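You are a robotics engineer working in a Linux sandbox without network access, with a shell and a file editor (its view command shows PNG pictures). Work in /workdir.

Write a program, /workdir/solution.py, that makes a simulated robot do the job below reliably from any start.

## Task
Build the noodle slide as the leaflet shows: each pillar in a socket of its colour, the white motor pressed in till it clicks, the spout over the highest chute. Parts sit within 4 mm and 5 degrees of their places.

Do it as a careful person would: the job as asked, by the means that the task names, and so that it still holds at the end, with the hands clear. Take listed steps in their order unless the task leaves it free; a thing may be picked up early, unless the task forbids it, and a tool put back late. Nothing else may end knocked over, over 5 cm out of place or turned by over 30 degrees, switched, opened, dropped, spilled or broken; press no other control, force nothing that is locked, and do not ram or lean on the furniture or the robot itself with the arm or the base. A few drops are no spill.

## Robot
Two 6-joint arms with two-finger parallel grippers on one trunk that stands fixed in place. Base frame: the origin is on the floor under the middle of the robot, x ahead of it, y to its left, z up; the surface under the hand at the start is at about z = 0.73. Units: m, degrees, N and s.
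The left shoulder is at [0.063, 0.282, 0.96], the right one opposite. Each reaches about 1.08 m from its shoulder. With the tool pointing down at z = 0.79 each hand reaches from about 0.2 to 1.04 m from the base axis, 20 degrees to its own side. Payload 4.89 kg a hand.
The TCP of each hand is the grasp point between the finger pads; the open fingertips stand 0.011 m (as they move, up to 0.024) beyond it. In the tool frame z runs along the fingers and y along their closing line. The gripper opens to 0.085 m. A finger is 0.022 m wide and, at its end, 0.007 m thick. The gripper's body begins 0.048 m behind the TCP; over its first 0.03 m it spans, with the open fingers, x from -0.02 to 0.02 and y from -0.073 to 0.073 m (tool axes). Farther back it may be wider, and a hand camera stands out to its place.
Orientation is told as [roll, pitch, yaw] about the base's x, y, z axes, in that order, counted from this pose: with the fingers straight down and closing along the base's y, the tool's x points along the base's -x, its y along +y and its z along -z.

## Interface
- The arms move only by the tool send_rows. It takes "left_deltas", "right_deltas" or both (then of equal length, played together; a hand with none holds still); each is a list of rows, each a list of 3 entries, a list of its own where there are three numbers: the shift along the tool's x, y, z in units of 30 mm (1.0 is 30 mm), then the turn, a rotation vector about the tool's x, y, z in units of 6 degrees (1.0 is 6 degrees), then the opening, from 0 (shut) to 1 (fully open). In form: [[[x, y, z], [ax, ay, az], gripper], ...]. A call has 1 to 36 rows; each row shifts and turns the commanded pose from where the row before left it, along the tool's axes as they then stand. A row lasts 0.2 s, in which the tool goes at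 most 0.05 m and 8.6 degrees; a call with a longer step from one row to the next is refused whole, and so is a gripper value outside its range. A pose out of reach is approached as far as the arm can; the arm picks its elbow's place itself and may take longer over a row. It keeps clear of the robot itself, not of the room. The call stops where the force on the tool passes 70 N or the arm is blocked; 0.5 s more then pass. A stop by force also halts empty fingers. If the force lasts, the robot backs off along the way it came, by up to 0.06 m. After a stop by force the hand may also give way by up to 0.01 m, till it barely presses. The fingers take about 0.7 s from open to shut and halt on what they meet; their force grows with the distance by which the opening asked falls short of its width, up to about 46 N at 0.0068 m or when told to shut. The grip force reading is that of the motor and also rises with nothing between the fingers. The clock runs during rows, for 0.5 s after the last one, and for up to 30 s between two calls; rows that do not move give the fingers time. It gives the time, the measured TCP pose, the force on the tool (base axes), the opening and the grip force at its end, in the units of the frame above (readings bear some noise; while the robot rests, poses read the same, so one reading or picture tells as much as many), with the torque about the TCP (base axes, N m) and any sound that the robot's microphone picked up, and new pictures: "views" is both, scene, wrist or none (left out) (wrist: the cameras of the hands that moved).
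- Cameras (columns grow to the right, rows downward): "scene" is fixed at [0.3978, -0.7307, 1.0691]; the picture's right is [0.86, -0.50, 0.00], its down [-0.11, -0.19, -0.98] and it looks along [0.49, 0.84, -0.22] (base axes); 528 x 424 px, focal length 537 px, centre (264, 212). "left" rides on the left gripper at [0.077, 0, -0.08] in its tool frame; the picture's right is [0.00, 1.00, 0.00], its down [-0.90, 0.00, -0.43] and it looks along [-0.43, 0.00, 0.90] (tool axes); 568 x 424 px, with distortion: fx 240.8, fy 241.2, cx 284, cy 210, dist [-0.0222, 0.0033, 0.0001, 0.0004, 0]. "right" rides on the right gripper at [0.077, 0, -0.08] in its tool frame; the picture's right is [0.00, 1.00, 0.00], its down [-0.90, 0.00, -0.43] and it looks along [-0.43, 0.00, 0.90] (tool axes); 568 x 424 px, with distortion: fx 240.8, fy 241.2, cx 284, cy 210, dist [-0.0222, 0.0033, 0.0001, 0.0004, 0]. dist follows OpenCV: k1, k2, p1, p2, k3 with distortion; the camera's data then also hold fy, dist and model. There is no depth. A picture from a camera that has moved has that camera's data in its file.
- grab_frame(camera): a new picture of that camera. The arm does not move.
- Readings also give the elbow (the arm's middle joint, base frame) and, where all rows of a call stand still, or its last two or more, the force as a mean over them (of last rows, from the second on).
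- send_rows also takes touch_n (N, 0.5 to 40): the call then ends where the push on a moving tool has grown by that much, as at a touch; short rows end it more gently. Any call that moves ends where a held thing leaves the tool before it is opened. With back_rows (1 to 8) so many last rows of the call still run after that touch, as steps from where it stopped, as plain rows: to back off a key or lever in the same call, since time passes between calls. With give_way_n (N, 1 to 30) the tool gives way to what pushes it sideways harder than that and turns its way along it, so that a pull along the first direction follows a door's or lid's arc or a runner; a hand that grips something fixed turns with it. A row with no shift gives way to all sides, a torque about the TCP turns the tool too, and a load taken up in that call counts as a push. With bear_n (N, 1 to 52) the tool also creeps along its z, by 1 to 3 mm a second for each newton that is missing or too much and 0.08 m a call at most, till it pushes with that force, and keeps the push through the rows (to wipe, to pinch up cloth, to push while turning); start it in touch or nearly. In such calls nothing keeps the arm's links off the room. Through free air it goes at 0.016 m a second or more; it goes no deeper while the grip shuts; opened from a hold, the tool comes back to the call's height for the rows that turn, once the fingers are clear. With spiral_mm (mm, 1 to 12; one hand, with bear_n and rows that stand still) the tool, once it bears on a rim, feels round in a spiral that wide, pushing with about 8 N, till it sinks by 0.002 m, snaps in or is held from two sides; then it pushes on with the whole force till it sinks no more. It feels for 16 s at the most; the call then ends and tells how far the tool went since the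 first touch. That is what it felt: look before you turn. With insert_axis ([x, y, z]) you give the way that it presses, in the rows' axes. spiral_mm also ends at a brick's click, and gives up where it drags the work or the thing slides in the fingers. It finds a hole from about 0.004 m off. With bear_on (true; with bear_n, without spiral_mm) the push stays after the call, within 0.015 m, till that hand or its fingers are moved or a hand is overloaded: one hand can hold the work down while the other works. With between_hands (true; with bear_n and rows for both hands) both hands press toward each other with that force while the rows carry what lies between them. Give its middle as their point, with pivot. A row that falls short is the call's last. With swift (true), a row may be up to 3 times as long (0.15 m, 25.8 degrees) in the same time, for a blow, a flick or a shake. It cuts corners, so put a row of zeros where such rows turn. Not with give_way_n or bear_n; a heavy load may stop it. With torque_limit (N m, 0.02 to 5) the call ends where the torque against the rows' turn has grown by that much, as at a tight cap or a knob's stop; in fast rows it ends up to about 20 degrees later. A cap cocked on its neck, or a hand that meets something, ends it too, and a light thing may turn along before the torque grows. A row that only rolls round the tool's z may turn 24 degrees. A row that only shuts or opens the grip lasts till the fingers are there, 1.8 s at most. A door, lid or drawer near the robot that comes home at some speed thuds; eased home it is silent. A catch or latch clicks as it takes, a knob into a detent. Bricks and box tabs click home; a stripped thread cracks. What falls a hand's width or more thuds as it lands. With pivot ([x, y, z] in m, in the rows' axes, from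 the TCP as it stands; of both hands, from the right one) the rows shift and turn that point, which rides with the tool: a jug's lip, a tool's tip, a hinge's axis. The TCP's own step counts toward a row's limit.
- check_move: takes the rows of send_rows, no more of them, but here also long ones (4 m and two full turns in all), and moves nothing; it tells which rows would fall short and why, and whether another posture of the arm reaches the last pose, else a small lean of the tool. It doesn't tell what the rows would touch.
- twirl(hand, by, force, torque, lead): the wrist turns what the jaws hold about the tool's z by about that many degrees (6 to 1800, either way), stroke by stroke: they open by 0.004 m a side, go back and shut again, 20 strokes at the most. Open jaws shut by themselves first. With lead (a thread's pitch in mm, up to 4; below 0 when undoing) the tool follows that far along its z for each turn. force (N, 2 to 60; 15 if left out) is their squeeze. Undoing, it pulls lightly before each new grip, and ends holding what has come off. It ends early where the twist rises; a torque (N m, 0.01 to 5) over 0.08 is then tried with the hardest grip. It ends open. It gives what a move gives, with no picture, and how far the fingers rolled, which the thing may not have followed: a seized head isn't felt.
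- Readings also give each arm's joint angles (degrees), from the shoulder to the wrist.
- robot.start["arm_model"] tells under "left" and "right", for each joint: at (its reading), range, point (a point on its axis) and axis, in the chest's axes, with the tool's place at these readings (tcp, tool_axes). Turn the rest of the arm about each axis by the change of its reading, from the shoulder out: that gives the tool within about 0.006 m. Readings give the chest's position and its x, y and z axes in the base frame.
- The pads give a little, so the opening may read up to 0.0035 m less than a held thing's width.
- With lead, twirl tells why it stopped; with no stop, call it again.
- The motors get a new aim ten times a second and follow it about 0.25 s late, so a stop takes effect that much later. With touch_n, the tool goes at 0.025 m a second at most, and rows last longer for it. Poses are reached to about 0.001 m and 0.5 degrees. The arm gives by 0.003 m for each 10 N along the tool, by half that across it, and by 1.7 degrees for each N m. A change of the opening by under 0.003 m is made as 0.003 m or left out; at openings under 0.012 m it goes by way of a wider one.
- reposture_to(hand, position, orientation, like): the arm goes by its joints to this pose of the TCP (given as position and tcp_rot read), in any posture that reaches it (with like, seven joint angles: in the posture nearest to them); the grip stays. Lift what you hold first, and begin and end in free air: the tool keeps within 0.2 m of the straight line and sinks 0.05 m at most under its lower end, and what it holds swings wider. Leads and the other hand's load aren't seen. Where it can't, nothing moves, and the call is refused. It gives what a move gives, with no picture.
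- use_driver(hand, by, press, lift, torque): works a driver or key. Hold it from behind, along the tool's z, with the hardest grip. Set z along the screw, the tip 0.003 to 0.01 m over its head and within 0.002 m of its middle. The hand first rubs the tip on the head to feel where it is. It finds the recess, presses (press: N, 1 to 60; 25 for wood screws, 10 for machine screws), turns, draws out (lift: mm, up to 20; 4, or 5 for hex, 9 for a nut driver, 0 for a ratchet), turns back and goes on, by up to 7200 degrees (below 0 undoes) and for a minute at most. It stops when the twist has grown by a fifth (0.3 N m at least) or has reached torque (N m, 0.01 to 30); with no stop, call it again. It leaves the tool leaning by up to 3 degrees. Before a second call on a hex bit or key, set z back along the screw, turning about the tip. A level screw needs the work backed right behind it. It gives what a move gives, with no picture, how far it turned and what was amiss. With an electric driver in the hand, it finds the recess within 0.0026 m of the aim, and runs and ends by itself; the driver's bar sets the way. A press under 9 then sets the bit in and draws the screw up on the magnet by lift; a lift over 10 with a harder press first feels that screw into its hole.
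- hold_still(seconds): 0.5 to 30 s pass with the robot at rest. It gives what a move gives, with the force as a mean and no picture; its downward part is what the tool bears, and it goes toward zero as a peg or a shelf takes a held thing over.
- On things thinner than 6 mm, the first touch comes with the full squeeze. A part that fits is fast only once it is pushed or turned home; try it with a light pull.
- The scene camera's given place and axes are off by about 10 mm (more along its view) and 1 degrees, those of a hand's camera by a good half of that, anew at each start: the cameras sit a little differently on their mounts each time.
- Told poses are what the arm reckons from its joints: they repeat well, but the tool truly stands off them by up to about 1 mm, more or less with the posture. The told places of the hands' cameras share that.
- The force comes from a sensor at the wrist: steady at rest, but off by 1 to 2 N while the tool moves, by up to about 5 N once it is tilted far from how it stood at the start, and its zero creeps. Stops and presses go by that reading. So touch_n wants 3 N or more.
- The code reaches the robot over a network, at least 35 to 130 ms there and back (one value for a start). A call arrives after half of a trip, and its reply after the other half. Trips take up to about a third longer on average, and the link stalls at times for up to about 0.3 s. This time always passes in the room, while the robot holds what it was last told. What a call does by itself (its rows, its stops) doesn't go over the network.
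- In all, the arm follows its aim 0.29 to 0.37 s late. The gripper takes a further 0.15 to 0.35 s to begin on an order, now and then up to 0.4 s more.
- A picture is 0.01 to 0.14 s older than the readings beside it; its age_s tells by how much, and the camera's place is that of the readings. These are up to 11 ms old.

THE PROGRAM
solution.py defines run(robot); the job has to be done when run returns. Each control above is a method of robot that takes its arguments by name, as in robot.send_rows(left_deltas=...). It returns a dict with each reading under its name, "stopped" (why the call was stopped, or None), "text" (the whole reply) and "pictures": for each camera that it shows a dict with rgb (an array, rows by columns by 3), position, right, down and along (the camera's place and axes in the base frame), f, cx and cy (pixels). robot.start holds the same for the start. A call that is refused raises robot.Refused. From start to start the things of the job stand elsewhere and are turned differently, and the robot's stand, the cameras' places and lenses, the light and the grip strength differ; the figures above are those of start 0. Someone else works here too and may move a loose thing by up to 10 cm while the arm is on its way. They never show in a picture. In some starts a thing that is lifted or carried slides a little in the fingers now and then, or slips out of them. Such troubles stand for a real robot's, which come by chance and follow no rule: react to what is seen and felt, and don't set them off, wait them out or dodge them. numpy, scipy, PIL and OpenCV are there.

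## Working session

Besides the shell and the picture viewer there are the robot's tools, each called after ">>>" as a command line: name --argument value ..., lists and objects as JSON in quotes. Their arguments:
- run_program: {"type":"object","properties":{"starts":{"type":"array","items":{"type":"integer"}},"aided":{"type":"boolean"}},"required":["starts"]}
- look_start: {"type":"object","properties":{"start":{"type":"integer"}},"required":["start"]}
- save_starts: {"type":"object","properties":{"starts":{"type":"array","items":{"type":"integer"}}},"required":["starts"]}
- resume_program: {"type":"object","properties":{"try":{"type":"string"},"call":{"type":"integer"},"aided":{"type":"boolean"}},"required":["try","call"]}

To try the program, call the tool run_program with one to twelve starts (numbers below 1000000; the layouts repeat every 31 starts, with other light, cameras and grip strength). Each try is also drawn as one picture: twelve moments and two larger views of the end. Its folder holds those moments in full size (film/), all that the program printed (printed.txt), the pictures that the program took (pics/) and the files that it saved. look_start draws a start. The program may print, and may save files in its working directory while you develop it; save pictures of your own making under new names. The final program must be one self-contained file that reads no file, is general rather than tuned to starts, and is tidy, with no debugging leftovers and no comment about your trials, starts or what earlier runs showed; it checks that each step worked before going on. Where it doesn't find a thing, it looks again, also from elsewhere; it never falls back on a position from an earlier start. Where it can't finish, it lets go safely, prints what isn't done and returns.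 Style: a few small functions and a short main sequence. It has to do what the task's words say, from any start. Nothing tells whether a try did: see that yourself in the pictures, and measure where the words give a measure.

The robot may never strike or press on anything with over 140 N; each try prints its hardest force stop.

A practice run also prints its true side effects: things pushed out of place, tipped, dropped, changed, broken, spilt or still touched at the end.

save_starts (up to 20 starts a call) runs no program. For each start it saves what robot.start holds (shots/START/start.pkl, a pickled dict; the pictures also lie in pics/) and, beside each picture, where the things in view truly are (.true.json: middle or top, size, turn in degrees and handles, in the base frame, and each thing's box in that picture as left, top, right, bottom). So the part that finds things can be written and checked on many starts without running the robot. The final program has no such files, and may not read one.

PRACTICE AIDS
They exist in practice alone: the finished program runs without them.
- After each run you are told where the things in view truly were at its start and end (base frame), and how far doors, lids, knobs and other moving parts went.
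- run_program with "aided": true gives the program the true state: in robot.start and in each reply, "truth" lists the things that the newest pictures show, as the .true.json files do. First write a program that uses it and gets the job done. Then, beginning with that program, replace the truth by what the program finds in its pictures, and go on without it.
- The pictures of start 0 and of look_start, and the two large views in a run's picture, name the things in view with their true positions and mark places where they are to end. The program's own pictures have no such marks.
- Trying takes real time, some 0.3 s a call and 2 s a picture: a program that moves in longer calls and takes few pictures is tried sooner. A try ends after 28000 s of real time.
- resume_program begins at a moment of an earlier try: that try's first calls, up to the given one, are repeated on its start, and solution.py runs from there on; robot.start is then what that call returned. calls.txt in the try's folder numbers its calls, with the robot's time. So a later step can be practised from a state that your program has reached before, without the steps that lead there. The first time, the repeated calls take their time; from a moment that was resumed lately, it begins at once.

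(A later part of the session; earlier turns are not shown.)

```bash
cd /workdir && cat src/d_view.py src/e_find.py
```

```text
# ---------------------------------------------------------------- pictures and fitting shapes to them

TONE_AXES = np.float32([[1, -1, 0], [0, 1, -1], [1 / 3, 1 / 3, 1 / 3]]).T
COLOURS = {  # mean and spread of log(red / green), log(green / blue) and log brightness, less those of the table
    "wood": ((0.02, 0.04, -0.2), (0.11, 0.18, 0.7)),
    "cream": ((-0.16, -0.07, 0.2), (0.06, 0.14, 0.5)), "white": ((-0.19, -0.33, 0.2), (0.08, 0.13, 0.5)),
    "green": ((-0.42, 0.55, -0.5), (0.17, 0.35, 0.7)), "red": ((0.75, 0, -0.6), (0.25, 0.35, 0.7)),
    "blue": ((-0.55, -0.9, -0.35), (0.2, 0.27, 0.7)), "yellow": ((0, 1.1, -0.3), (0.13, 0.45, 0.7)),
    "black": ((-0.14, -0.25, -1.1), (0.12, 0.2, 0.45))}
TABLE_SPOTS = np.mgrid[0.6:1.05:0.015, -0.45:0.55:0.015, TABLE_Z:TABLE_Z + 0.01].reshape(3, -1).T
SURVEY_VIEWS = 9
GRAIN = 0.04


class View:
    """A picture of a hand camera, freed of distortion, with the hand's own fingers masked."""

    def __init__(self, picture, hand):
        self.hand, self.tool = hand, hand.pose
        self.focal = np.array([picture["f"], picture["fy"]])
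        self.centre = np.array([picture["cx"], picture["cy"]]) - 0.5
        self.lens = np.vstack([np.c_[np.diag(self.focal), self.centre], UP])
        self.rgb = cv2.GaussianBlur(cv2.undistort(picture["rgb"], self.lens, np.array(picture["dist"])), (0, 0), 0.5)
        self.open = self.unhidden(hand_hull(hand.width))
        self.colours, self.grain = self.classify(), self.directions()

    def unhidden(self, hull):
        """Marks the pixels that look past the hand."""
        height, width = self.rgb.shape[:2]
        pixels = np.mgrid[1.5:width:4, 1.5:height:4].T
        rays = unit(np.dstack([(pixels - self.centre) / self.focal, np.ones(pixels.shape[:2])]))
        hull = hull[hull[:, 0] < 0.04]
        centres = carried(np.linalg.inv(self.hand.mount), hull[:, :3])
        hidden = (rays @ centres.T > np.sqrt(length(centres) ** 2 - (hull[:, 3] + 0.0015) ** 2)).any(-1)
        return np.pad(cv2.resize(np.uint8(~hidden), (width, height))[4:-4, 4:-4], 4)

    def classify(self):
        """For each colour of the kit, how likely each pixel shows it, judged against the wood of the table."""
        tones = np.log(self.rgb + np.float32(6)) @ TONE_AXES
        table = self.sample(self.open, self.project(TABLE_SPOTS)[0]) > 0
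        self.hand.tints.append(self.sample(tones, self.project(TABLE_SPOTS[table])[0]))
        tones[..., :2] -= np.median(np.vstack(self.hand.tints[:SURVEY_VIEWS]), 0)[:2]
        light = np.where(self.open, tones[..., 2], np.median(tones[self.open > 0, 2]))
        light = cv2.medianBlur((40 * light[::4, ::4]).astype(np.uint8), 41)
        tones[..., 2] -= cv2.resize(light, self.open.shape[::-1]) / np.float32(40)
        odds = {name: np.exp(-0.5 * (((tones - np.float32(mean)) / np.float32(spread)) ** 2) @ np.ones(3, np.float32))
                for name, (mean, spread) in COLOURS.items()}
        total = sum(odds.values()) + 0.02
        shares = {name: value / total for name, value in odds.items()}
        smooth = cv2.GaussianBlur(tones[..., 2], (0, 0), 0.8)
        shares["rim"] = cv2.blur(np.minimum(cv2.morphologyEx(smooth, cv2.MORPH_GRADIENT, np.ones((3, 3))) / 0.3, 1) ** 2, (3, 3))
        shares["paper"] = shares["white"] + shares["cream"]
        shares["brown"] = (shares["wood"] + shares["black"]) * np.clip(-tones[..., 2] / 0.5, 0, 1)
        return {name: (255 * share).astype(np.uint8) for name, share in shares.items()}

    def directions(self):
        """Cosine and sine of twice the direction across each pixel's edge, scaled down where that is faint."""
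        tones = cv2.GaussianBlur(np.log(self.rgb + np.float32(10)) @ TONE_AXES, (0, 0), 0.7)
        dx, dy = (cv2.Sobel(tones, -1, *order, scale=1 / 8) for order in ((1, 0), (0, 1)))
        xx, yy, xy = ((a * b) @ np.ones(3, np.float32) for a, b in ((dx, dx), (dy, dy), (dx, dy)))
        return (np.dstack([xx - yy, 2 * xy]) * (127 * self.open / (xx + yy + GRAIN ** 2))[..., None]).astype(np.int8)

    @property
    def camera(self):
        return self.tool @ self.hand.mount

    def project(self, points):
        camera = self.camera
        local = (points - camera[:3, 3]) @ camera[:3, :3]
        depth = np.maximum(local[..., 2], 1e-3)
        return local[..., :2] / depth[..., None] * self.focal + self.centre, depth

    @staticmethod
    def sample(image, pixels):
        column, row = (np.clip(pixels[..., i] + 0.5, 0, image.shape[1 - i] - 1).astype(int) for i in (0, 1))
        return image[row, column]

    def edges(self, thing, solids, anywhere=False):
        """Points and tangents, in the thing's frame, of its unhidden edges: those in the picture, or anywhere."""
        eye = self.camera[:3, 3]
        points, tangents = thing.outline(carried(np.linalg.inv(thing.pose), eye)[0])
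        rays = carried(thing.pose, points) - eye
        inside = (self.sample(self.open, self.project(rays + eye)[0]) > 0) | anywhere
        points, tangents, rays = points[inside], tangents[inside], rays[inside]
        aside = 0.0004 * unit(np.cross(rays, tangents @ thing.pose[:3, :3].T))
        free = np.maximum(*(cast(eye, unit(rays + step), solids)[0] for step in (aside, -aside))) > length(rays) - 0.0012
        return points[free], tangents[free]

    def alignment(self, pose, points, tangents, shifts):
        """For each shift of a pose, the sum of how well the picture's grain runs along the edges that it carries."""
        placed = carried(pose, points)
        along = self.project(carried(pose, points + MM * tangents))[0] - self.project(placed)[0]
        doubled = 2 * np.arctan2(along[:, 1], along[:, 0])
        grain = self.sample(self.grain, self.project(placed + shifts[:, None])[0])
        return -(grain[..., 0] @ np.cos(doubled) + grain[..., 1] @ np.sin(doubled)) / 127

    def contrast(self, pixels, normals, reach):
        """Steps along the normals, and the change of colour at each."""
        steps = np.arange(-reach - 1, reach + 1.1, 0.5)
        across = pixels[:, None] + steps[:, None] * normals[:, None]
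        spots = (across + np.array([-1.0, 0.0, 1.0])[:, None, None, None] * (normals[:, None, ::-1] * (1, -1))).astype(np.float32)
        profile = sum(cv2.remap(self.rgb, spot, None, cv2.INTER_LINEAR, borderMode=cv2.BORDER_REPLICATE) / 3 for spot in spots) + 10
        change = (profile[:, 2:] - profile[:, :-2]) / profile.mean(1, keepdims=True)
        return steps[1:-1], length(change - 0.5 * change.mean(2, keepdims=True))

    def match(self, points, tangents, reach):
        """For edge points: how far the picture's edge lies off (px), how sure that is, and px per m of shift."""
        pixels = self.project(points)[0]
        normals = unit(self.project(points + 1e-4 * tangents)[0] - pixels)[:, ::-1] * (1, -1)
        pull = np.stack([((self.project(points + 1e-5 * axis)[0] - pixels) * normals).sum(1) for axis in np.eye(3)], 1) / 1e-5
        steps, change = self.contrast(pixels, normals, reach)
        peaks = (change[:, 1:-1] >= change[:, 2:]) & (change[:, 1:-1] > change[:, :-2])
        likely = common_shift(normals, change, reach) if reach > 3 else 0
        worth = peaks * np.sqrt(change[:, 1:-1]) * np.exp(-1.4 * ((steps[1:-1] - likely) / min(reach, 3)) ** 2)
        best = worth.argmax(1) + 1
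        before, at, after = (change[np.arange(len(best)), best + k] for k in (-1, 0, 1))
        off = steps[best] + np.clip(0.25 * (before - after) / np.minimum(before - 2 * at + after, -1e-9), -0.5, 0.5)
        return off, peaks.any(1) * np.clip((at - 0.02) / 0.06, 0, 1), pull


def common_shift(normals, change, reach):
    """The shift in the picture that suits all edge points best, told along their normals."""
    shifts = np.mgrid[-reach:reach + 1, -reach:reach + 1].reshape(2, -1).T
    shifts = shifts[length(shifts) <= reach]
    along = normals @ shifts.T
    votes = np.take_along_axis(np.minimum(change, 0.2), np.rint(2 * (along + reach + 0.5)).astype(int), 1).sum(0)
    return along[:, [np.argmax(votes * np.exp(-0.15 * (length(shifts) / reach) ** 2))]]


def levers(pose, points, pull):
    """How edges move in the picture per mm of shift and per degree of turn about the axes of a pose."""
    points, pull = (points - pose[:3, 3]) @ pose[:3, :3], pull @ pose[:3, :3]
    return np.c_[pull * MM, np.radians(np.cross(points, pull))]


def robust_step(slopes, misses, trust, doubt, moved, scale):
    """The change of parameters that best explains the misses, given their doubt and how far they have moved."""
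    step, prior = np.zeros(len(doubt)), (EDGE_NOISE / doubt) ** 2
    for _ in range(6):
        weighted = slopes.T * trust / (1 + ((misses - slopes @ step) / scale) ** 2)
        step = np.linalg.solve(weighted @ slopes + np.diag(prior), weighted @ misses - prior * moved)
    return step


EDGE_NOISE = 1.0
MOUNT_DOUBT = (6, 6, 6, 0.8, 0.8, 0.8)


def fit(thing, views, others, doubt, reaches=(5, 3, 2, 2), pivot=np.eye(4), hand=None):
    """Moves a thing about a pivot in it, and a hand's camera if given, till its edges match the pictures.

    Returns the share of its edges that the pictures bear out."""
    doubt = np.array(tuple(doubt) + (MOUNT_DOUBT if hand else ()), float) + 1e-3
    moved = np.zeros(len(doubt))
    for index, reach in enumerate(reaches):
        if index % 2 == 0:
            sights = [(view, *view.edges(thing, others + thing.solids)) for view in views]
        terms = []
        for view, points, tangents in sights:
            if len(points):
                points = carried(thing.pose, points)
                off, trust, pull = view.match(points, tangents @ thing.pose[:3, :3].T, reach)
                slopes = np.c_[levers(thing.pose @ pivot, points, pull), -levers(view.camera, points, pull)]
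                terms.append((slopes[:, :len(doubt)], off, trust))
        if not terms:
            return 0.0
        slopes, off, trust = (np.concatenate(column) for column in zip(*terms))
        step = robust_step(slopes, off, trust, doubt, moved, 0.25 * min(reach, 6))
        moved += step
        thing.pose = thing.pose @ pivot @ frame(step[:3], step[3:6]) @ np.linalg.inv(pivot)
        if hand:
            hand.mount = hand.mount @ frame(step[6:9], step[9:])
    return (trust * np.exp(-((off - slopes @ step) / 0.9) ** 2)).sum() / (len(off) + 10)


# ---------------------------------------------------------------- finding things

CELL, MAP_CORNER, MAP_SHAPE, MAP_RIM = 0.004, np.array([0.35, -0.75]), (225, 400), 70
FOUND = 0.18


def solids_of(things, *but):
    return [solid for thing in things if thing not in but for solid in thing.solids]


def agreement(thing, views, others):
    """How well the pictures show the thing's colours where they should; 0 to 1, or None if it is not in sight."""
    if not thing.swatches:
        return 1.0
    solids = thing.solids + others
    points = carried(thing.pose, np.vstack([rows[:60, 0] for rows in thing.swatches.values()]))
    seen = {colour: [] for colour in thing.swatches}
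    for view in views:
        eye, pixels = view.camera[:3, 3], view.project(points)[0]
        reach, index = cast(eye, unit(points - eye), solids)
        shown = (reach < FAR) & (index < len(thing.shape)) & (view.sample(view.open, pixels) > 0)
        colours = np.array([solid.colour for solid in solids])[index]
        for colour in seen:
            seen[colour] += list(view.sample(view.colours[colour], pixels[shown & (colours == colour)]) / 255)
    shares = [np.mean(values) + 0.01 for values in seen.values() if len(values) > 4]
    return np.exp(np.mean(np.log(shares))) if shares else None


class ColourMap:
    """Level slices of space, telling how well the pictures agree on a colour there that no known thing explains."""

    def __init__(self, views, known):
        self.views, self.slices = views, {}
        hulls = [corners(solid) for solid in known if solid.role != "paint" and solid.colour not in ("wood", "board")]
        self.free = [view.open.copy() for view in views]
        for view, free in zip(views, self.free):
            for hull in hulls:
                pixels, depth = view.project(hull)
                if depth.min() > 0.02:
                    outline = cv2.convexHull(np.rint(pixels).astype(np.int32))
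                    cv2.polylines(cv2.fillConvexPoly(free, outline, 0), [outline], True, 0, 2)

    def slice(self, colour, level):
        if (colour, level) not in self.slices:
            total, count = np.zeros(MAP_SHAPE, np.float32), np.full(MAP_SHAPE, 1.5, np.float32)
            plane = np.array([[0, CELL, MAP_CORNER[0]], [CELL, 0, MAP_CORNER[1]], [0, 0, level * CELL], [0, 0, 1]])
            for view, free in zip(self.views, self.free):
                warp = view.lens @ np.linalg.inv(view.camera)[:3] @ plane
                ahead = np.add.outer(np.arange(MAP_SHAPE[0]) * warp[2, 1], np.arange(MAP_SHAPE[1]) * warp[2, 0]) + warp[2, 2] > 0.05
                seen, value = (cv2.warpPerspective(image, warp, MAP_SHAPE[::-1], flags=cv2.WARP_INVERSE_MAP)
                               for image in (free, view.colours[colour]))
                count += seen * ahead
                total += seen * ahead * value
            self.slices[colour, level] = np.pad(total / count / 255, MAP_RIM)
        return self.slices[colour, level]

    def likeness(self, thing, pose):
        """For each cell, how much it looks as if the thing, turned and raised as in the pose, had its middle there."""
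        factors = []
        for colour, rows in thing.swatches.items():
            points = carried(pose, rows[rows[:, 1] @ pose[2, :3] > 0.6, 0][:24]) - carried(pose, thing.middle) * (1, 1, 0)
            if len(points) > 2:
                cells = np.rint(points / CELL).astype(int) + (MAP_RIM, MAP_RIM, 0)
                factors.append(sum(self.slice(colour, z)[x:x + MAP_SHAPE[0], y:y + MAP_SHAPE[1]] for x, y, z in cells) / len(cells))
        score = np.prod(factors, 0) ** (1 / len(factors))
        return score - 0.7 * cv2.blur(score, (int(1.5 * thing.size / CELL) | 1,) * 2)

    def candidates(self, thing, rests, count):
        """The likeliest poses of the thing, best first."""
        found = []
        for rest in rests:
            upright = thing.round and abs(rest[2, 2]) > 0.99
            turns = spins(1 if upright else int(np.clip(thing.size / 0.002, 16, 60)))
            for pose in turns[angle(turns[:, :3, 0], RING[0]) <= thing.leeway] @ shifted(rest, TABLE_Z * UP):
                score = self.likeness(thing, pose)
                peaks = np.argwhere((score == cv2.dilate(score, np.ones((7, 7)))) & (score > max(0.02, 0.4 * score.max())))
                for cell in peaks[np.argsort(-score[tuple(peaks.T)])[:count]]:
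                    shift = MAP_CORNER + cell * CELL - carried(pose, thing.middle)[0, :2]
                    found.append((score[tuple(cell)], shifted(pose, (*shift, 0))))
        return [pose for _, pose in sorted(found, key=lambda pair: -pair[0])]


def merit(thing, views, others):
    """How well the edges and colours in the pictures bear out the thing's pose; 0 to 1."""
    edges = [view.edges(thing, others + thing.solids) for view in views]
    aligned = sum(view.alignment(thing.pose, *lines, np.zeros((1, 3)))[0] for view, lines in zip(views, edges))
    return max(aligned, 0) / (sum(len(points) for points, _ in edges) + 15 * len(views)) * (agreement(thing, views, others) or 0) ** 0.25


def settle(thing, views, others, doubt, reaches=(6, 4, 2, 2)):
    """Fits the thing about its middle, in the base's axes. Returns the merit of that."""
    pivot = np.eye(4)
    pivot[:3, :3], pivot[:3, 3] = thing.pose[:3, :3].T, thing.middle
    fit(thing, views, others, doubt, reaches, pivot)
    return merit(thing, views, others)


def scan(thing, views, others, poses, shifts, count=1):
    """Of a row of poses, each with all the shifts, those at which the thing's edges suit the pictures best."""
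    scores, peaks = np.zeros((len(poses), len(shifts))), []
    for view in views:
        points, tangents = (rows[::len(rows) // 120 + 1] for rows in view.edges(thing, others + thing.solids, anywhere=True))
        scores += [view.alignment(pose, points, tangents, shifts) for pose in poses]
    for _ in range(count):
        best, shift = np.unravel_index(scores.argmax(), scores.shape)
        peaks.append(shifted(poses[best], shifts[shift]))
        scores[max(best - 2, 0):best + 3, length(shifts - shifts[shift]) < 0.004] = -np.inf
    return peaks


def nudge(thing, views, others):
    """Slides and turns the thing a little on the table, to where its edges suit the pictures best."""
    steps = [0] if thing.round and thing.pose[2, 2] > 0.99 else np.arange(-4, 5) * np.degrees(0.003 / thing.size)
    poses = shifted(frame(turn=np.outer(steps, UP)) @ shifted(thing.pose, -thing.centre), thing.centre)
    thing.pose, = scan(thing, views, others, poses, np.mgrid[-20:21:2, -20:21:2, :1].reshape(3, -1).T * MM)


def facing(views, thing, others, count=6):
    """The views that show a thing best."""
    points = carried(thing.pose, thing.points[::len(thing.points) // 12])

    def clarity(view):
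        eye, (pixels, depth) = view.camera[:3, 3], view.project(points)
        shown = view.sample(view.open, pixels) * (cast(eye, unit(points - eye), [TABLE] + others)[0] > length(points - eye) - 0.01)
        return np.mean((0.1 + shown) / depth / (1 + (length(pixels - view.centre) / 250) ** 4))
    return sorted(views, key=clarity, reverse=True)[:count]


def search(things, views, others, rests, tries=8, least=FOUND):
    """Looks all over the pictures for things of one kind, and gives a pose to each one that it finds."""
    for thing in things:
        known = others + solids_of(things)
        tried, best = [], (least, None)
        for pose in ColourMap(views, known).candidates(thing, rests, tries):
            marks = carried(pose, thing.middle + thing.size * np.array([0 * UP, UP, (not thing.round, 0, 0)]))
            if distance(marks[0], known) < 0.004 or any(length(marks - old).max() < 0.01 + 0.2 * thing.size for old in tried):
                continue
            tried.append(marks)
            thing.pose = pose
            clear = facing(views, thing, known)
            nudge(thing, clear, known)
            score = settle(thing, clear, known, thing.doubt)
            if score > best[0] and distance(thing.centre, known) > 0.004:
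                best = score, thing.pose
            if len(tried) == tries:
                break
        thing.merit, thing.pose = best
        if thing.pose is None:
            return


def find_rack(rack, feet, views, others):
    """Puts the rack where most of its holes lie under the feet of the parts and its edges show best."""
    holes, options = np.array([place for place, _ in rack.holes]) * (MM, MM, 0), {}
    for (a, b), (p, q) in itertools.product(itertools.combinations(feet, 2), itertools.permutations(holes, 2)):
        if abs(length((b - a)[:2]) - length(q - p)) < 0.005:
            pose = frame(turn=np.degrees(np.arctan2(*(b - a)[1::-1]) - np.arctan2(*(q - p)[1::-1])) * UP)
            pose = shifted(pose, ((a + b) / 2 - carried(pose, (p + q) / 2)[0]) * (1, 1, 0) + TABLE_Z * UP)
            misses = length((carried(pose, holes)[:, None] - feet)[..., :2])
            key = tuple(np.where(misses.min(0) < 0.008, misses.argmin(0), -1))
            options[key] = min(options.get(key, (np.inf,)), (np.minimum(misses.min(0), 0.008).sum(), pose), key=lambda pair: pair[0])
    best = FOUND, None
    for _, pose in sorted(options.values(), key=lambda pair: pair[0])[:6]:
        rack.pose = pose
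        score = settle(rack, facing(views, rack, others, 8), others, rack.doubt)
        best = max(best, (score, rack.pose), key=lambda pair: pair[0])
    rack.merit, rack.pose = best
```

```bash
cd /workdir && cat src/f_plan.py src/g_hand.py src/h_site.py
```

```text
# ---------------------------------------------------------------- planning

HOVER, LIFT = 0.06, 0.026
SLACKS = (0.018, 0.008)  # by how much the open fingers are wider than the part: as a rule, and in tight places


def backed(tools, by):
    return shifted(tools, -by * tools[..., :3, 2])


def room(arm, joints, hull, solids, up_to=0.04):
    """The least gap between the solids and the hand or arm, for each set of joint angles."""
    tools, links = arm.chain(joints)
    centres = np.concatenate([carried(tools, hull[:, :3]), links], 1)
    return clearance(centres, np.append(hull[:, 3], LINK_RADII + 0.01), solids, up_to)


def guarded_hull(opening):
    """The hand's hull, wider by a margin that grows from the fingertips back."""
    hull = hand_hull(opening)
    hull[:, 3] += np.clip((-0.008 - hull[:, 2]) * 0.08, 0, 0.007)
    return hull


def tool_costs(arm, tools, width, slack, rise, solids):
    """The cost of taking a part or leaving it at each pose of the tool; inf where that can't be."""
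    stages = [(tools, width + slack), (tools, width), (shifted(tools, rise * UP), width),
              (backed(tools, HOVER), width + slack), (backed(tools, HOVER / 2), width + slack)]
    joints = arm.joints(np.array([tools_ for tools_, _ in stages]))
    alive = np.flatnonzero(arm.allowed(joints).all(0) & (np.ptp(joints, axis=0).max(1) < 0.8))
    gaps = np.full(len(tools), 0.012)
    for (_, opening), stage in zip(stages, joints):
        gaps[alive] = np.minimum(gaps[alive], room(arm, stage[alive], guarded_hull(opening), solids, 0.012))
        alive = alive[gaps[alive] > 0.0005]
    elbow, bend, roll = joints[..., 2].min(0), joints[0, :, 4], joints[0, :, 5]
    strain = 3 * np.maximum(1 - elbow / 0.6, 0) + 0.5 * np.cos(bend) ** 2 + 0.15 * roll ** 2 + 2 * (1 + tools[:, 2, 2])
    costs = np.full(len(tools), np.inf)
    costs[alive] = (strain + 3 * (1 - gaps / 0.012) ** 2)[alive]
    return costs


def grip_costs(arm, part, poses, grips, slack, solids):
    """The cost of each grip for each pose of the part."""
    costs = np.empty((len(poses), len(grips)))
    for width in set(grips["width"]):
        tools = (poses[:, None] @ grips["pose"][grips["width"] == width]).reshape(-1, 4, 4)
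        costs[:, grips["width"] == width] = tool_costs(arm, tools, width, slack, part.depth + LIFT, solids).reshape(len(poses), -1)
    return costs


def leg(arm, start, end):
    """Joint angles from start to end, in steps of a third of what the tool may do in a row."""
    tools = arm.chain(np.linspace(start, end, 9))[0]
    steps = max(length(np.diff(tools[:, :3, 3], axis=0)).max() / 0.015, length(turn_between(tools[:-1], tools[1:])).max() / 2.6)
    return np.linspace(start, end, int(8 * steps) + 2)


def stepping_stones(arm, ends, dice):
    """Joint angles of the two ends of a way, of poses above them and of others high over the table."""
    tools = [shifted(tool, rise * UP + pull * unit((arm.base - tool[:3, 3]) * (1, 1, 0)))
             for tool in ends for rise in (0.04, 0.09, 0.15, 0.22, 0.3) for pull in (0, 0.25 * rise, 0.7 * rise)]
    tools += [backed(tool, by) for tool in ends for by in (0.05, 0.12)]
    for _ in range(16):
        tool = ends[dice.integers(2)] @ frame(turn=dice.normal(0, 15, 3))
        tool[:3, 3] = dice.uniform((0.45, -0.4, 0.95), (0.85, 0.5, 1.3))
        tools.append(tool)
    joints = arm.joints(np.array(tools))
    return np.vstack([arm.joints(np.array(ends)), joints[arm.allowed(joints)]])


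def route(arm, start, goal, hull, solids, dice):
    """Tool poses, one for each row, along a short way with room to spare."""
    nodes = stepping_stones(arm, [start, goal], dice)
    gaps = room(arm, nodes, hull, solids)
    least = min(0.002, gaps[:2].min() - 0.001)
    nodes = nodes[gaps > least]
    costs = 0.15 + length((nodes[:, None] - nodes) * (1, 1, 0.6, 0.4, 0.4, 0.2))
    legs = {}
    while True:
        spent, before = dijkstra(costs, indices=1, return_predecessors=True)
        if np.isinf(spent[0]):
            raise Trouble("no free way for the arm")
        path = [0]
        while path[-1] != 1:
            path.append(before[path[-1]])
        pairs = list(zip(path, path[1:]))
        fresh = [pair for pair in pairs if pair not in legs]
        if not fresh:
            break
        for a, b in fresh:
            joints = leg(arm, nodes[a], nodes[b])
            gaps = room(arm, joints, hull, solids)
            costs[a, b] = costs[b, a] = costs[a, b] + 0.12 * ((1 - gaps / 0.04) ** 2).sum() if gaps.min() > least else np.inf
            legs[a, b], legs[b, a] = (joints, gaps), (joints[::-1], gaps[::-1])
    poses = []
    for joints, gaps in (legs[pair] for pair in pairs):
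        index = 0
        while index < len(joints) - 1:
            index = min(index + int(np.clip(gaps[index:index + 5].min() / 0.009, 1, 3)), len(joints) - 1)
            poses.append(arm.chain(joints[index])[0])
        poses += poses[-1:] * (1 if gaps[-1] > 0.03 else 2)
    return poses


def viewpoints(point, away):
    """Camera poses from which a point shows above the fingers."""
    leans = [np.eye(4)] + [spin @ frame(turn=(0, lean, 0)) for lean in (18, 36, 54) for spin in spins(10)]
    aimed = np.array([lean @ TOOL_DOWN @ frame((0, 0, -share * away / MM)) for share in (1, 1.3, 1.7) for lean in leans])
    return shifted(aimed[:, None] @ spins(12) @ frame(turn=(-12, 0, 0)), point)


def view_costs(hand, cameras, points, blinds, earlier):
    """How poor each camera pose is for seeing the points anew. Also gives the joint angles."""
    point, eyes = points.mean(0), cameras[:, 0, :3, 3]
    hidden = [np.mean(cast(eye, unit(points - eye), blinds)[0] < length(points - eye) - 0.003) for eye in eyes]
    away = length(eyes - point)
    costs = (6 * np.array(hidden) + 3 * np.log(away / away.min()) + (angle(eyes - point, UP) / 50) ** 2)[:, None]
    tools = cameras @ np.linalg.inv(hand.mount)
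    for view in earlier:
        if view.sample(view.open, view.project(point)[0]):
            same_side = np.exp(-(angle(eyes - point, view.camera[:3, 3] - point) / 25) ** 2)
            same_turn = np.exp(-(angle(tools[..., :3, 1], view.tool[:3, 1]) / 55) ** 2) * (view.hand is hand)
            costs = costs + 2 * (same_side[:, None] + same_turn) * min(1, 1.3 * away.min() / length(view.camera[:3, 3] - point)) ** 2
    joints = hand.arm.joints(tools)
    costs = costs + length((joints - hand.arm.joints(hand.pose)) * (1, 1, 0.6, 0.6, 0.6, 0.3)) + 2 * (1 + tools[..., 2, 2])
    return np.where(hand.arm.allowed(joints) & (joints[..., 2] > 0.3), costs, np.inf).ravel(), joints.reshape(-1, 6)


# ---------------------------------------------------------------- moving a hand

class Hand:
    """An arm with its gripper and camera. Its pose is that of the tool."""

    def __init__(self, robot, side):
        self.robot, self.side, self.arm = robot, side, Arm(side, robot.start)
        self.home = frame((450, 600 if side == "left" else -600, 1150)) @ TOOL_DOWN
        self.mount, self.tuned, self.tints = CAMERA_MOUNT, False, []
        self.opening, self.clicked = FULL_OPENING, False
        self.held = self.span = self.slack = None
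        self.read(robot.start)

    def read(self, reply):
        self.pose = np.eye(4)
        self.pose[:3, :3] = Rotation.from_euler("xyz", reply[self.side + "_tcp_rot"], degrees=True).as_matrix() @ TOOL_DOWN[:3, :3]
        self.pose[:3, 3] = reply[self.side + "_position"]
        self.width, self.force = reply[self.side + "_width"], np.array(reply[self.side + "_contact_force"])
        self.clicked |= bool(re.search("heard.*(snap|click)", reply["text"]))

    def picture(self):
        return View(self.robot.grab_frame(camera=self.side)["pictures"][self.side], self)

    def send(self, poses, **options):
        """Leads the tool through the poses, one in each row. Returns why it was stopped, or None."""
        poses = np.array([self.pose, *poses])
        shifts = np.einsum("ni,nij->nj", np.diff(poses[:, :3, 3], axis=0), poses[:-1, :3, :3]) / 0.03
        turns = turn_between(poses[:-1], poses[1:]) / 6
        rows = [[shift, turn, self.opening / FULL_OPENING] for shift, turn in zip(shifts.round(5).tolist(), turns.round(5).tolist())]
        for first in range(0, len(rows), 36):
            try:
                reply = self.robot.send_rows(**{self.side + "_deltas": rows[first:first + 36]}, **options)
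            except self.robot.Refused as refusal:
                raise Trouble(f"a move was refused: {refusal}") from refusal
            self.read(reply)
            if reply["stopped"]:
                return reply["stopped"]
        return None

    def follow(self, poses):
        stopped = self.send(poses)
        if stopped or length(self.pose[:3, 3] - poses[-1][:3, 3]) > 0.008:
            raise Trouble(f"the {self.side} hand did not arrive: {stopped or 'out of reach'}")

    def line(self, goal, step):
        """Poses along the straight way to the goal, and two more to come to rest."""
        shift, turn = goal[:3, 3] - self.pose[:3, 3], turn_between(self.pose, goal)
        count = int(max(length(shift) / step, length(turn) / 4)) + 1
        shares = np.minimum(np.arange(1, count + 3) / count, 1)[:, None]
        return list(shifted(self.pose @ frame(turn=shares * turn), shares * shift))

    def move(self, goal, step=0.015):
        self.follow(self.line(goal, step))

    def adjust(self, goal):
        """Moves to a goal nearby, unless the tool is as good as there."""
        for _ in range(2):
            if length(goal[:3, 3] - self.pose[:3, 3]) > 0.0006 or length(turn_between(self.pose, goal)) > 0.3:
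                self.move(goal, 0.005)

    def feel(self, goal, force, step):
        """Goes straight toward the goal till it pushes with the force. Returns how far short it ended."""
        self.send(self.line(goal, step), touch_n=force)
        return length(goal[:3, 3] - self.pose[:3, 3])

    def above(self, goal):
        return self.pose[2, 3] - goal[2, 3]

    def bear_down(self, force, rows, **options):
        self.send([self.pose] * rows, bear_n=force, insert_axis=(-self.pose[2, :3]).tolist(), **options)

    def ease(self, unloaded):
        """Gives way till the force is as it was in free air."""
        for _ in range(4):
            if length(self.force - unloaded) > 4:
                self.send([shifted(self.pose, 0.0002 * (self.force - unloaded))] * 2)

    def set_fingers(self, opening):
        self.opening = opening
        if abs(opening - self.width) > 0.002:
            self.send([self.pose] * 5)

    def hull(self):
        """Spheres that fill the hand and what it holds, in the tool's frame."""
        hull = guarded_hull(self.width)
        if self.held:
            hull = np.vstack([hull, np.c_[carried(self.held.local, self.held.hull[:, :3]), self.held.hull[:, 3]]])
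        return hull

    def withdraw(self, opening):
        """Opens the fingers and draws them back."""
        self.set_fingers(opening)
        self.move(backed(self.pose, HOVER), 0.01)

    def let_go(self):
        part, self.held = self.held, None
        part.ride(None)
        self.withdraw(self.span + self.slack)


# ---------------------------------------------------------------- the table and what is known of it

SURE = 0.3


class Site:
    """The hands and the things, and ways to get about and look at them."""

    def __init__(self, robot):
        self.hands = [Hand(robot, side) for side in ("right", "left")]
        self.kit, self.dice = make_kit(), np.random.default_rng(0)
        self.tub = self.kit["tub"][0]
        self.racks = [make_rack("pillar rack", (-254, -115, 0), (26, 115, RACK_TOP), RACK_HOLES),
                      make_rack("chute rack", (-130, -75, 0), (130, 75, CHUTE_RACK_TOP), CHUTE_HOLES)]
        self.things = [thing for group in self.kit.values() for thing in group] + self.racks
        self.area, self.ghosts, self.unsure = None, {}, []

    def solids(self, *but):
        return [TABLE] + solids_of(self.things, *but)

    def loose(self):
        return [thing for thing in self.things if isinstance(thing, Part) and thing.pose is not None and thing.carrier is None]

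    def obstacles(self, hand, *but):
        other = self.hands[hand is self.hands[0]]
        ghosts = [solid for thing, pose in self.ghosts.items() if thing.pose is None and pose[2, 3] > TABLE_Z for solid in posed(pose, thing.shape)]
        return self.solids(hand.held, *but) + ghosts + [rod(130, -30, 500, "any", shifted(np.eye(4), other.home[:3, 3]))]

    def clicked(self):
        return any(hand.clicked for hand in self.hands)

    def headroom(self):
        """A block that stands for everything whose place is not known."""
        tops = [carried(rest, thing.points)[:, 2].max() for thing in self.things if thing.pose is None or thing in self.unsure
                for rest in ([thing.local] if thing.carrier is self.tub else thing.rests)]
        return TABLE._replace(high=TABLE.high + max(tops + [0.055]) * UP)

    def free_spots(self, part, rest):
        """Points of the table, between the things as they first stood, where the part has room when resting in this way."""
        grid = np.mgrid[self.area[0, 0]:self.area[1, 0]:0.01, self.area[0, 1]:self.area[1, 1]:0.01, TABLE_Z:TABLE_Z + 0.001].reshape(3, -1).T
        footprint = length(((part.points - part.middle) @ rest[:3, :3].T)[:, :2]).max()
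        gaps = distance(grid + 0.01 * UP, solids_of(self.things, part), 0.2) - footprint
        spots = []
        for index in np.argsort(length(grid[:, :2] - (0.6, 0)) - 8 * np.minimum(gaps, 0.07)):
            if gaps[index] > 0.025 and len(spots) < 10 and all(length(grid[index] - spot) > 0.09 for spot in spots):
                spots.append(grid[index])
        return spots

    def travel(self, hand, goal, opening=None):
        """Takes the hand to the goal, with the other hand out of the way."""
        other = self.hands[hand is self.hands[0]]
        if goal is not hand.home and length(other.pose[:3, 3] - other.home[:3, 3]) > 0.02:
            self.travel(other, other.home)
        solids, block, hull = self.obstacles(hand), self.headroom(), hand.hull()
        if opening is not None and opening < hand.width:
            hand.set_fingers(opening)
            hull = hand.hull()
        if room(hand.arm, hand.arm.joints(np.array([hand.pose, goal])), hull, [block]).min() > 0:
            solids.append(block)
        hand.follow(route(hand.arm, hand.pose, goal, hull, solids, self.dice))
        if opening is not None:
            hand.set_fingers(opening)

    def look(self, hands, points, away, earlier, but=(), ceiling=None):
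        """A new picture of the points, from a side that the earlier ones lack; by the first hand that can take it."""
        cameras = viewpoints(points.mean(0), away)
        for hand in hands:
            costs, joints = view_costs(hand, cameras, points, self.solids(hand.held, *but), earlier)
            hull = hand.hull() if hand.held else np.vstack([hand.hull(), guarded_hull(FULL_OPENING)])
            solids = self.obstacles(hand) + [ceiling or self.headroom()]
            order = np.argsort(costs)[:np.isfinite(costs).sum()]
            for batch in np.split(order, range(60, len(order), 60)):
                roomy = batch[room(hand.arm, joints[batch], hull, solids) > 0.015]
                if len(roomy):
                    self.travel(hand, hand.arm.chain(joints[roomy[0]])[0], None if hand.held else FULL_OPENING)
                    return hand.picture()
        raise Trouble("no place to look from")

    def look_at(self, hands, thing, away, earlier):
        low = TABLE._replace(high=TABLE.high + 0.06 * UP)
        points = carried(thing.pose, thing.points[thing.points @ thing.pose[2, :3] >= thing.middle @ thing.pose[2, :3]][::3])
        return self.look(hands, points, away, earlier, [thing], low)

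    def sweep(self, hand, places, away, views):
        for x, y in places:
            if (y > 0.08) == (hand.side == "left"):
                views.append(self.look([hand], (x, y, TABLE_Z + 0.03) + 0.09 * RING[::4], away, views))

    def calibrate(self, hand, views):
        """Finds how the hand's camera really sits, from its pictures of the tub."""
        own = [view for view in views if view.hand is hand]
        return fit(self.tub, own, self.solids(self.tub), LEVEL_DOUBT, (16, 10, 6, 4, 3, 2, 2), hand=hand) > 0.5

    def get_acquainted(self, start):
        """Finds the tub from high up, tunes both cameras on it and then finds everything else."""
        views = [View(start["pictures"][hand.side], hand) for hand in self.hands]
        for hand in self.hands:
            hand.move(shifted(hand.pose, max(1.07 - hand.pose[2, 3], 0) * UP), 0.03)
        for hand in self.hands * 3:
            self.sweep(hand, [(0.75, 0.4), (0.8, 0.12), (0.75, -0.3), (0.8, 0.0)], 0.36, views)
            if self.tub.pose is None:
                search([self.tub], views, [], self.tub.rests, 4, 0.1)
            if self.tub.pose is not None:
                for _ in range(3):
                    views.append(self.look([hand], carried(self.tub.pose, 0.1 * RING[::4] + 0.04 * UP), 0.3, views))
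                hand.tuned = self.calibrate(hand, views)
                if not hand.tuned:
                    hand.mount, self.tub.pose = CAMERA_MOUNT, None
            if self.tub.pose is not None and all(hand.tuned for hand in self.hands):
                break
        else:
            raise Trouble("the tub was not found")
        self.take_stock(views, ("leaflet", "black", "blue", "white"))
        views = self.survey(views)
        for hand in self.hands:
            self.calibrate(hand, views)
        self.mark_area()

    def mark_area(self):
        points = np.vstack([carried(thing.pose, thing.points) for thing in self.things if thing.pose is not None])
        self.area = np.array([points.min(0) + 0.015, points.max(0) - 0.015])

    def confirm(self, things, views):
        """Fits the things that stand free to the pictures, and forgets those that are not where they were."""
        for thing in things:
            if thing.pose is not None and thing.carrier is None:
                others = self.solids(thing)
                thing.merit = settle(thing, facing(views, thing, others), others, thing.doubt)
                if thing.merit < SURE:
                    thing.pose = None

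    def take_stock(self, views, kinds, fallen=False):
        """Searches the pictures for all things of these kinds whose places they do not bear out."""
        self.confirm([thing for kind in kinds for thing in self.kit[kind]] + self.racks, views)
        for kind in kinds:
            lost = [thing for thing in self.kit[kind] if thing.local is None]
            if lost:
                search(lost, views, self.solids(), lost[0].rests + lost[0].falls * fallen)

    def survey(self, views=(), fallen=False):
        """Looks the whole table over, from new sides each time, until nothing is missing."""
        views = list(views)
        places = [(x, y) for x, ys in ((0.62, (-0.05, -0.38, 0.2, 0.5)), (0.97, (-0.4, -0.08, 0.5, 0.2))) for y in ys]
        for attempt in range(3):
            for hand in sorted(self.hands, key=lambda hand: -length(hand.pose[:3, 3] - hand.home[:3, 3])):
                self.sweep(hand, places, 0.27, views)
            self.take_stock(views, self.kit, fallen or attempt > 0)
            self.unsure = []
            if all(thing.pose is not None for thing in self.things if thing not in self.racks):
                break
        self.find_racks(views)
        return views

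    def lose(self, thing):
        """Gives up the thing's pose. Where it stood, the arms go on keeping clear of it till it is found."""
        self.ghosts[thing] = thing.pose
        if thing.carrier in self.hands:
            self.ghosts[thing] = shifted(thing.pose, (TABLE_Z - 0.001 - thing.pose[2, 3]) * UP)
            thing.carrier.held = None
        thing.pose = None

    def find(self, thing):
        """Looks for a lost thing, first round where it was last and then all over, as others may have moved too."""
        views, self.unsure = [], self.loose()
        if thing in self.ghosts:
            place = carried(self.ghosts[thing], thing.middle)[0]
            hands = sorted(self.hands, key=lambda hand: length(hand.pose[:3, 3] - place))
            for _ in range(4):
                views.append(self.look(hands, place + 0.08 * RING[::4], 0.22, views))
            thing.pose = self.ghosts[thing]
        self.survey(views, fallen=True)
        if thing.pose is None:
            raise Trouble(f"the {thing.name} is not to be found")

    def find_racks(self, views):
        for rack, kinds, feet in zip(self.racks, (("riser", *SOCKETS), ("chute",)), ([0], [-0.035, 0.035])):
            if rack.pose is None:
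                standing = [thing for kind in kinds for thing in self.kit[kind] if thing.pose is not None and thing.carrier is None]
                feet = [carried(thing.pose, np.array([x, 0, 0]))[0] for thing in standing for x in feet]
                find_rack(rack, np.array(feet), views, self.solids())
```

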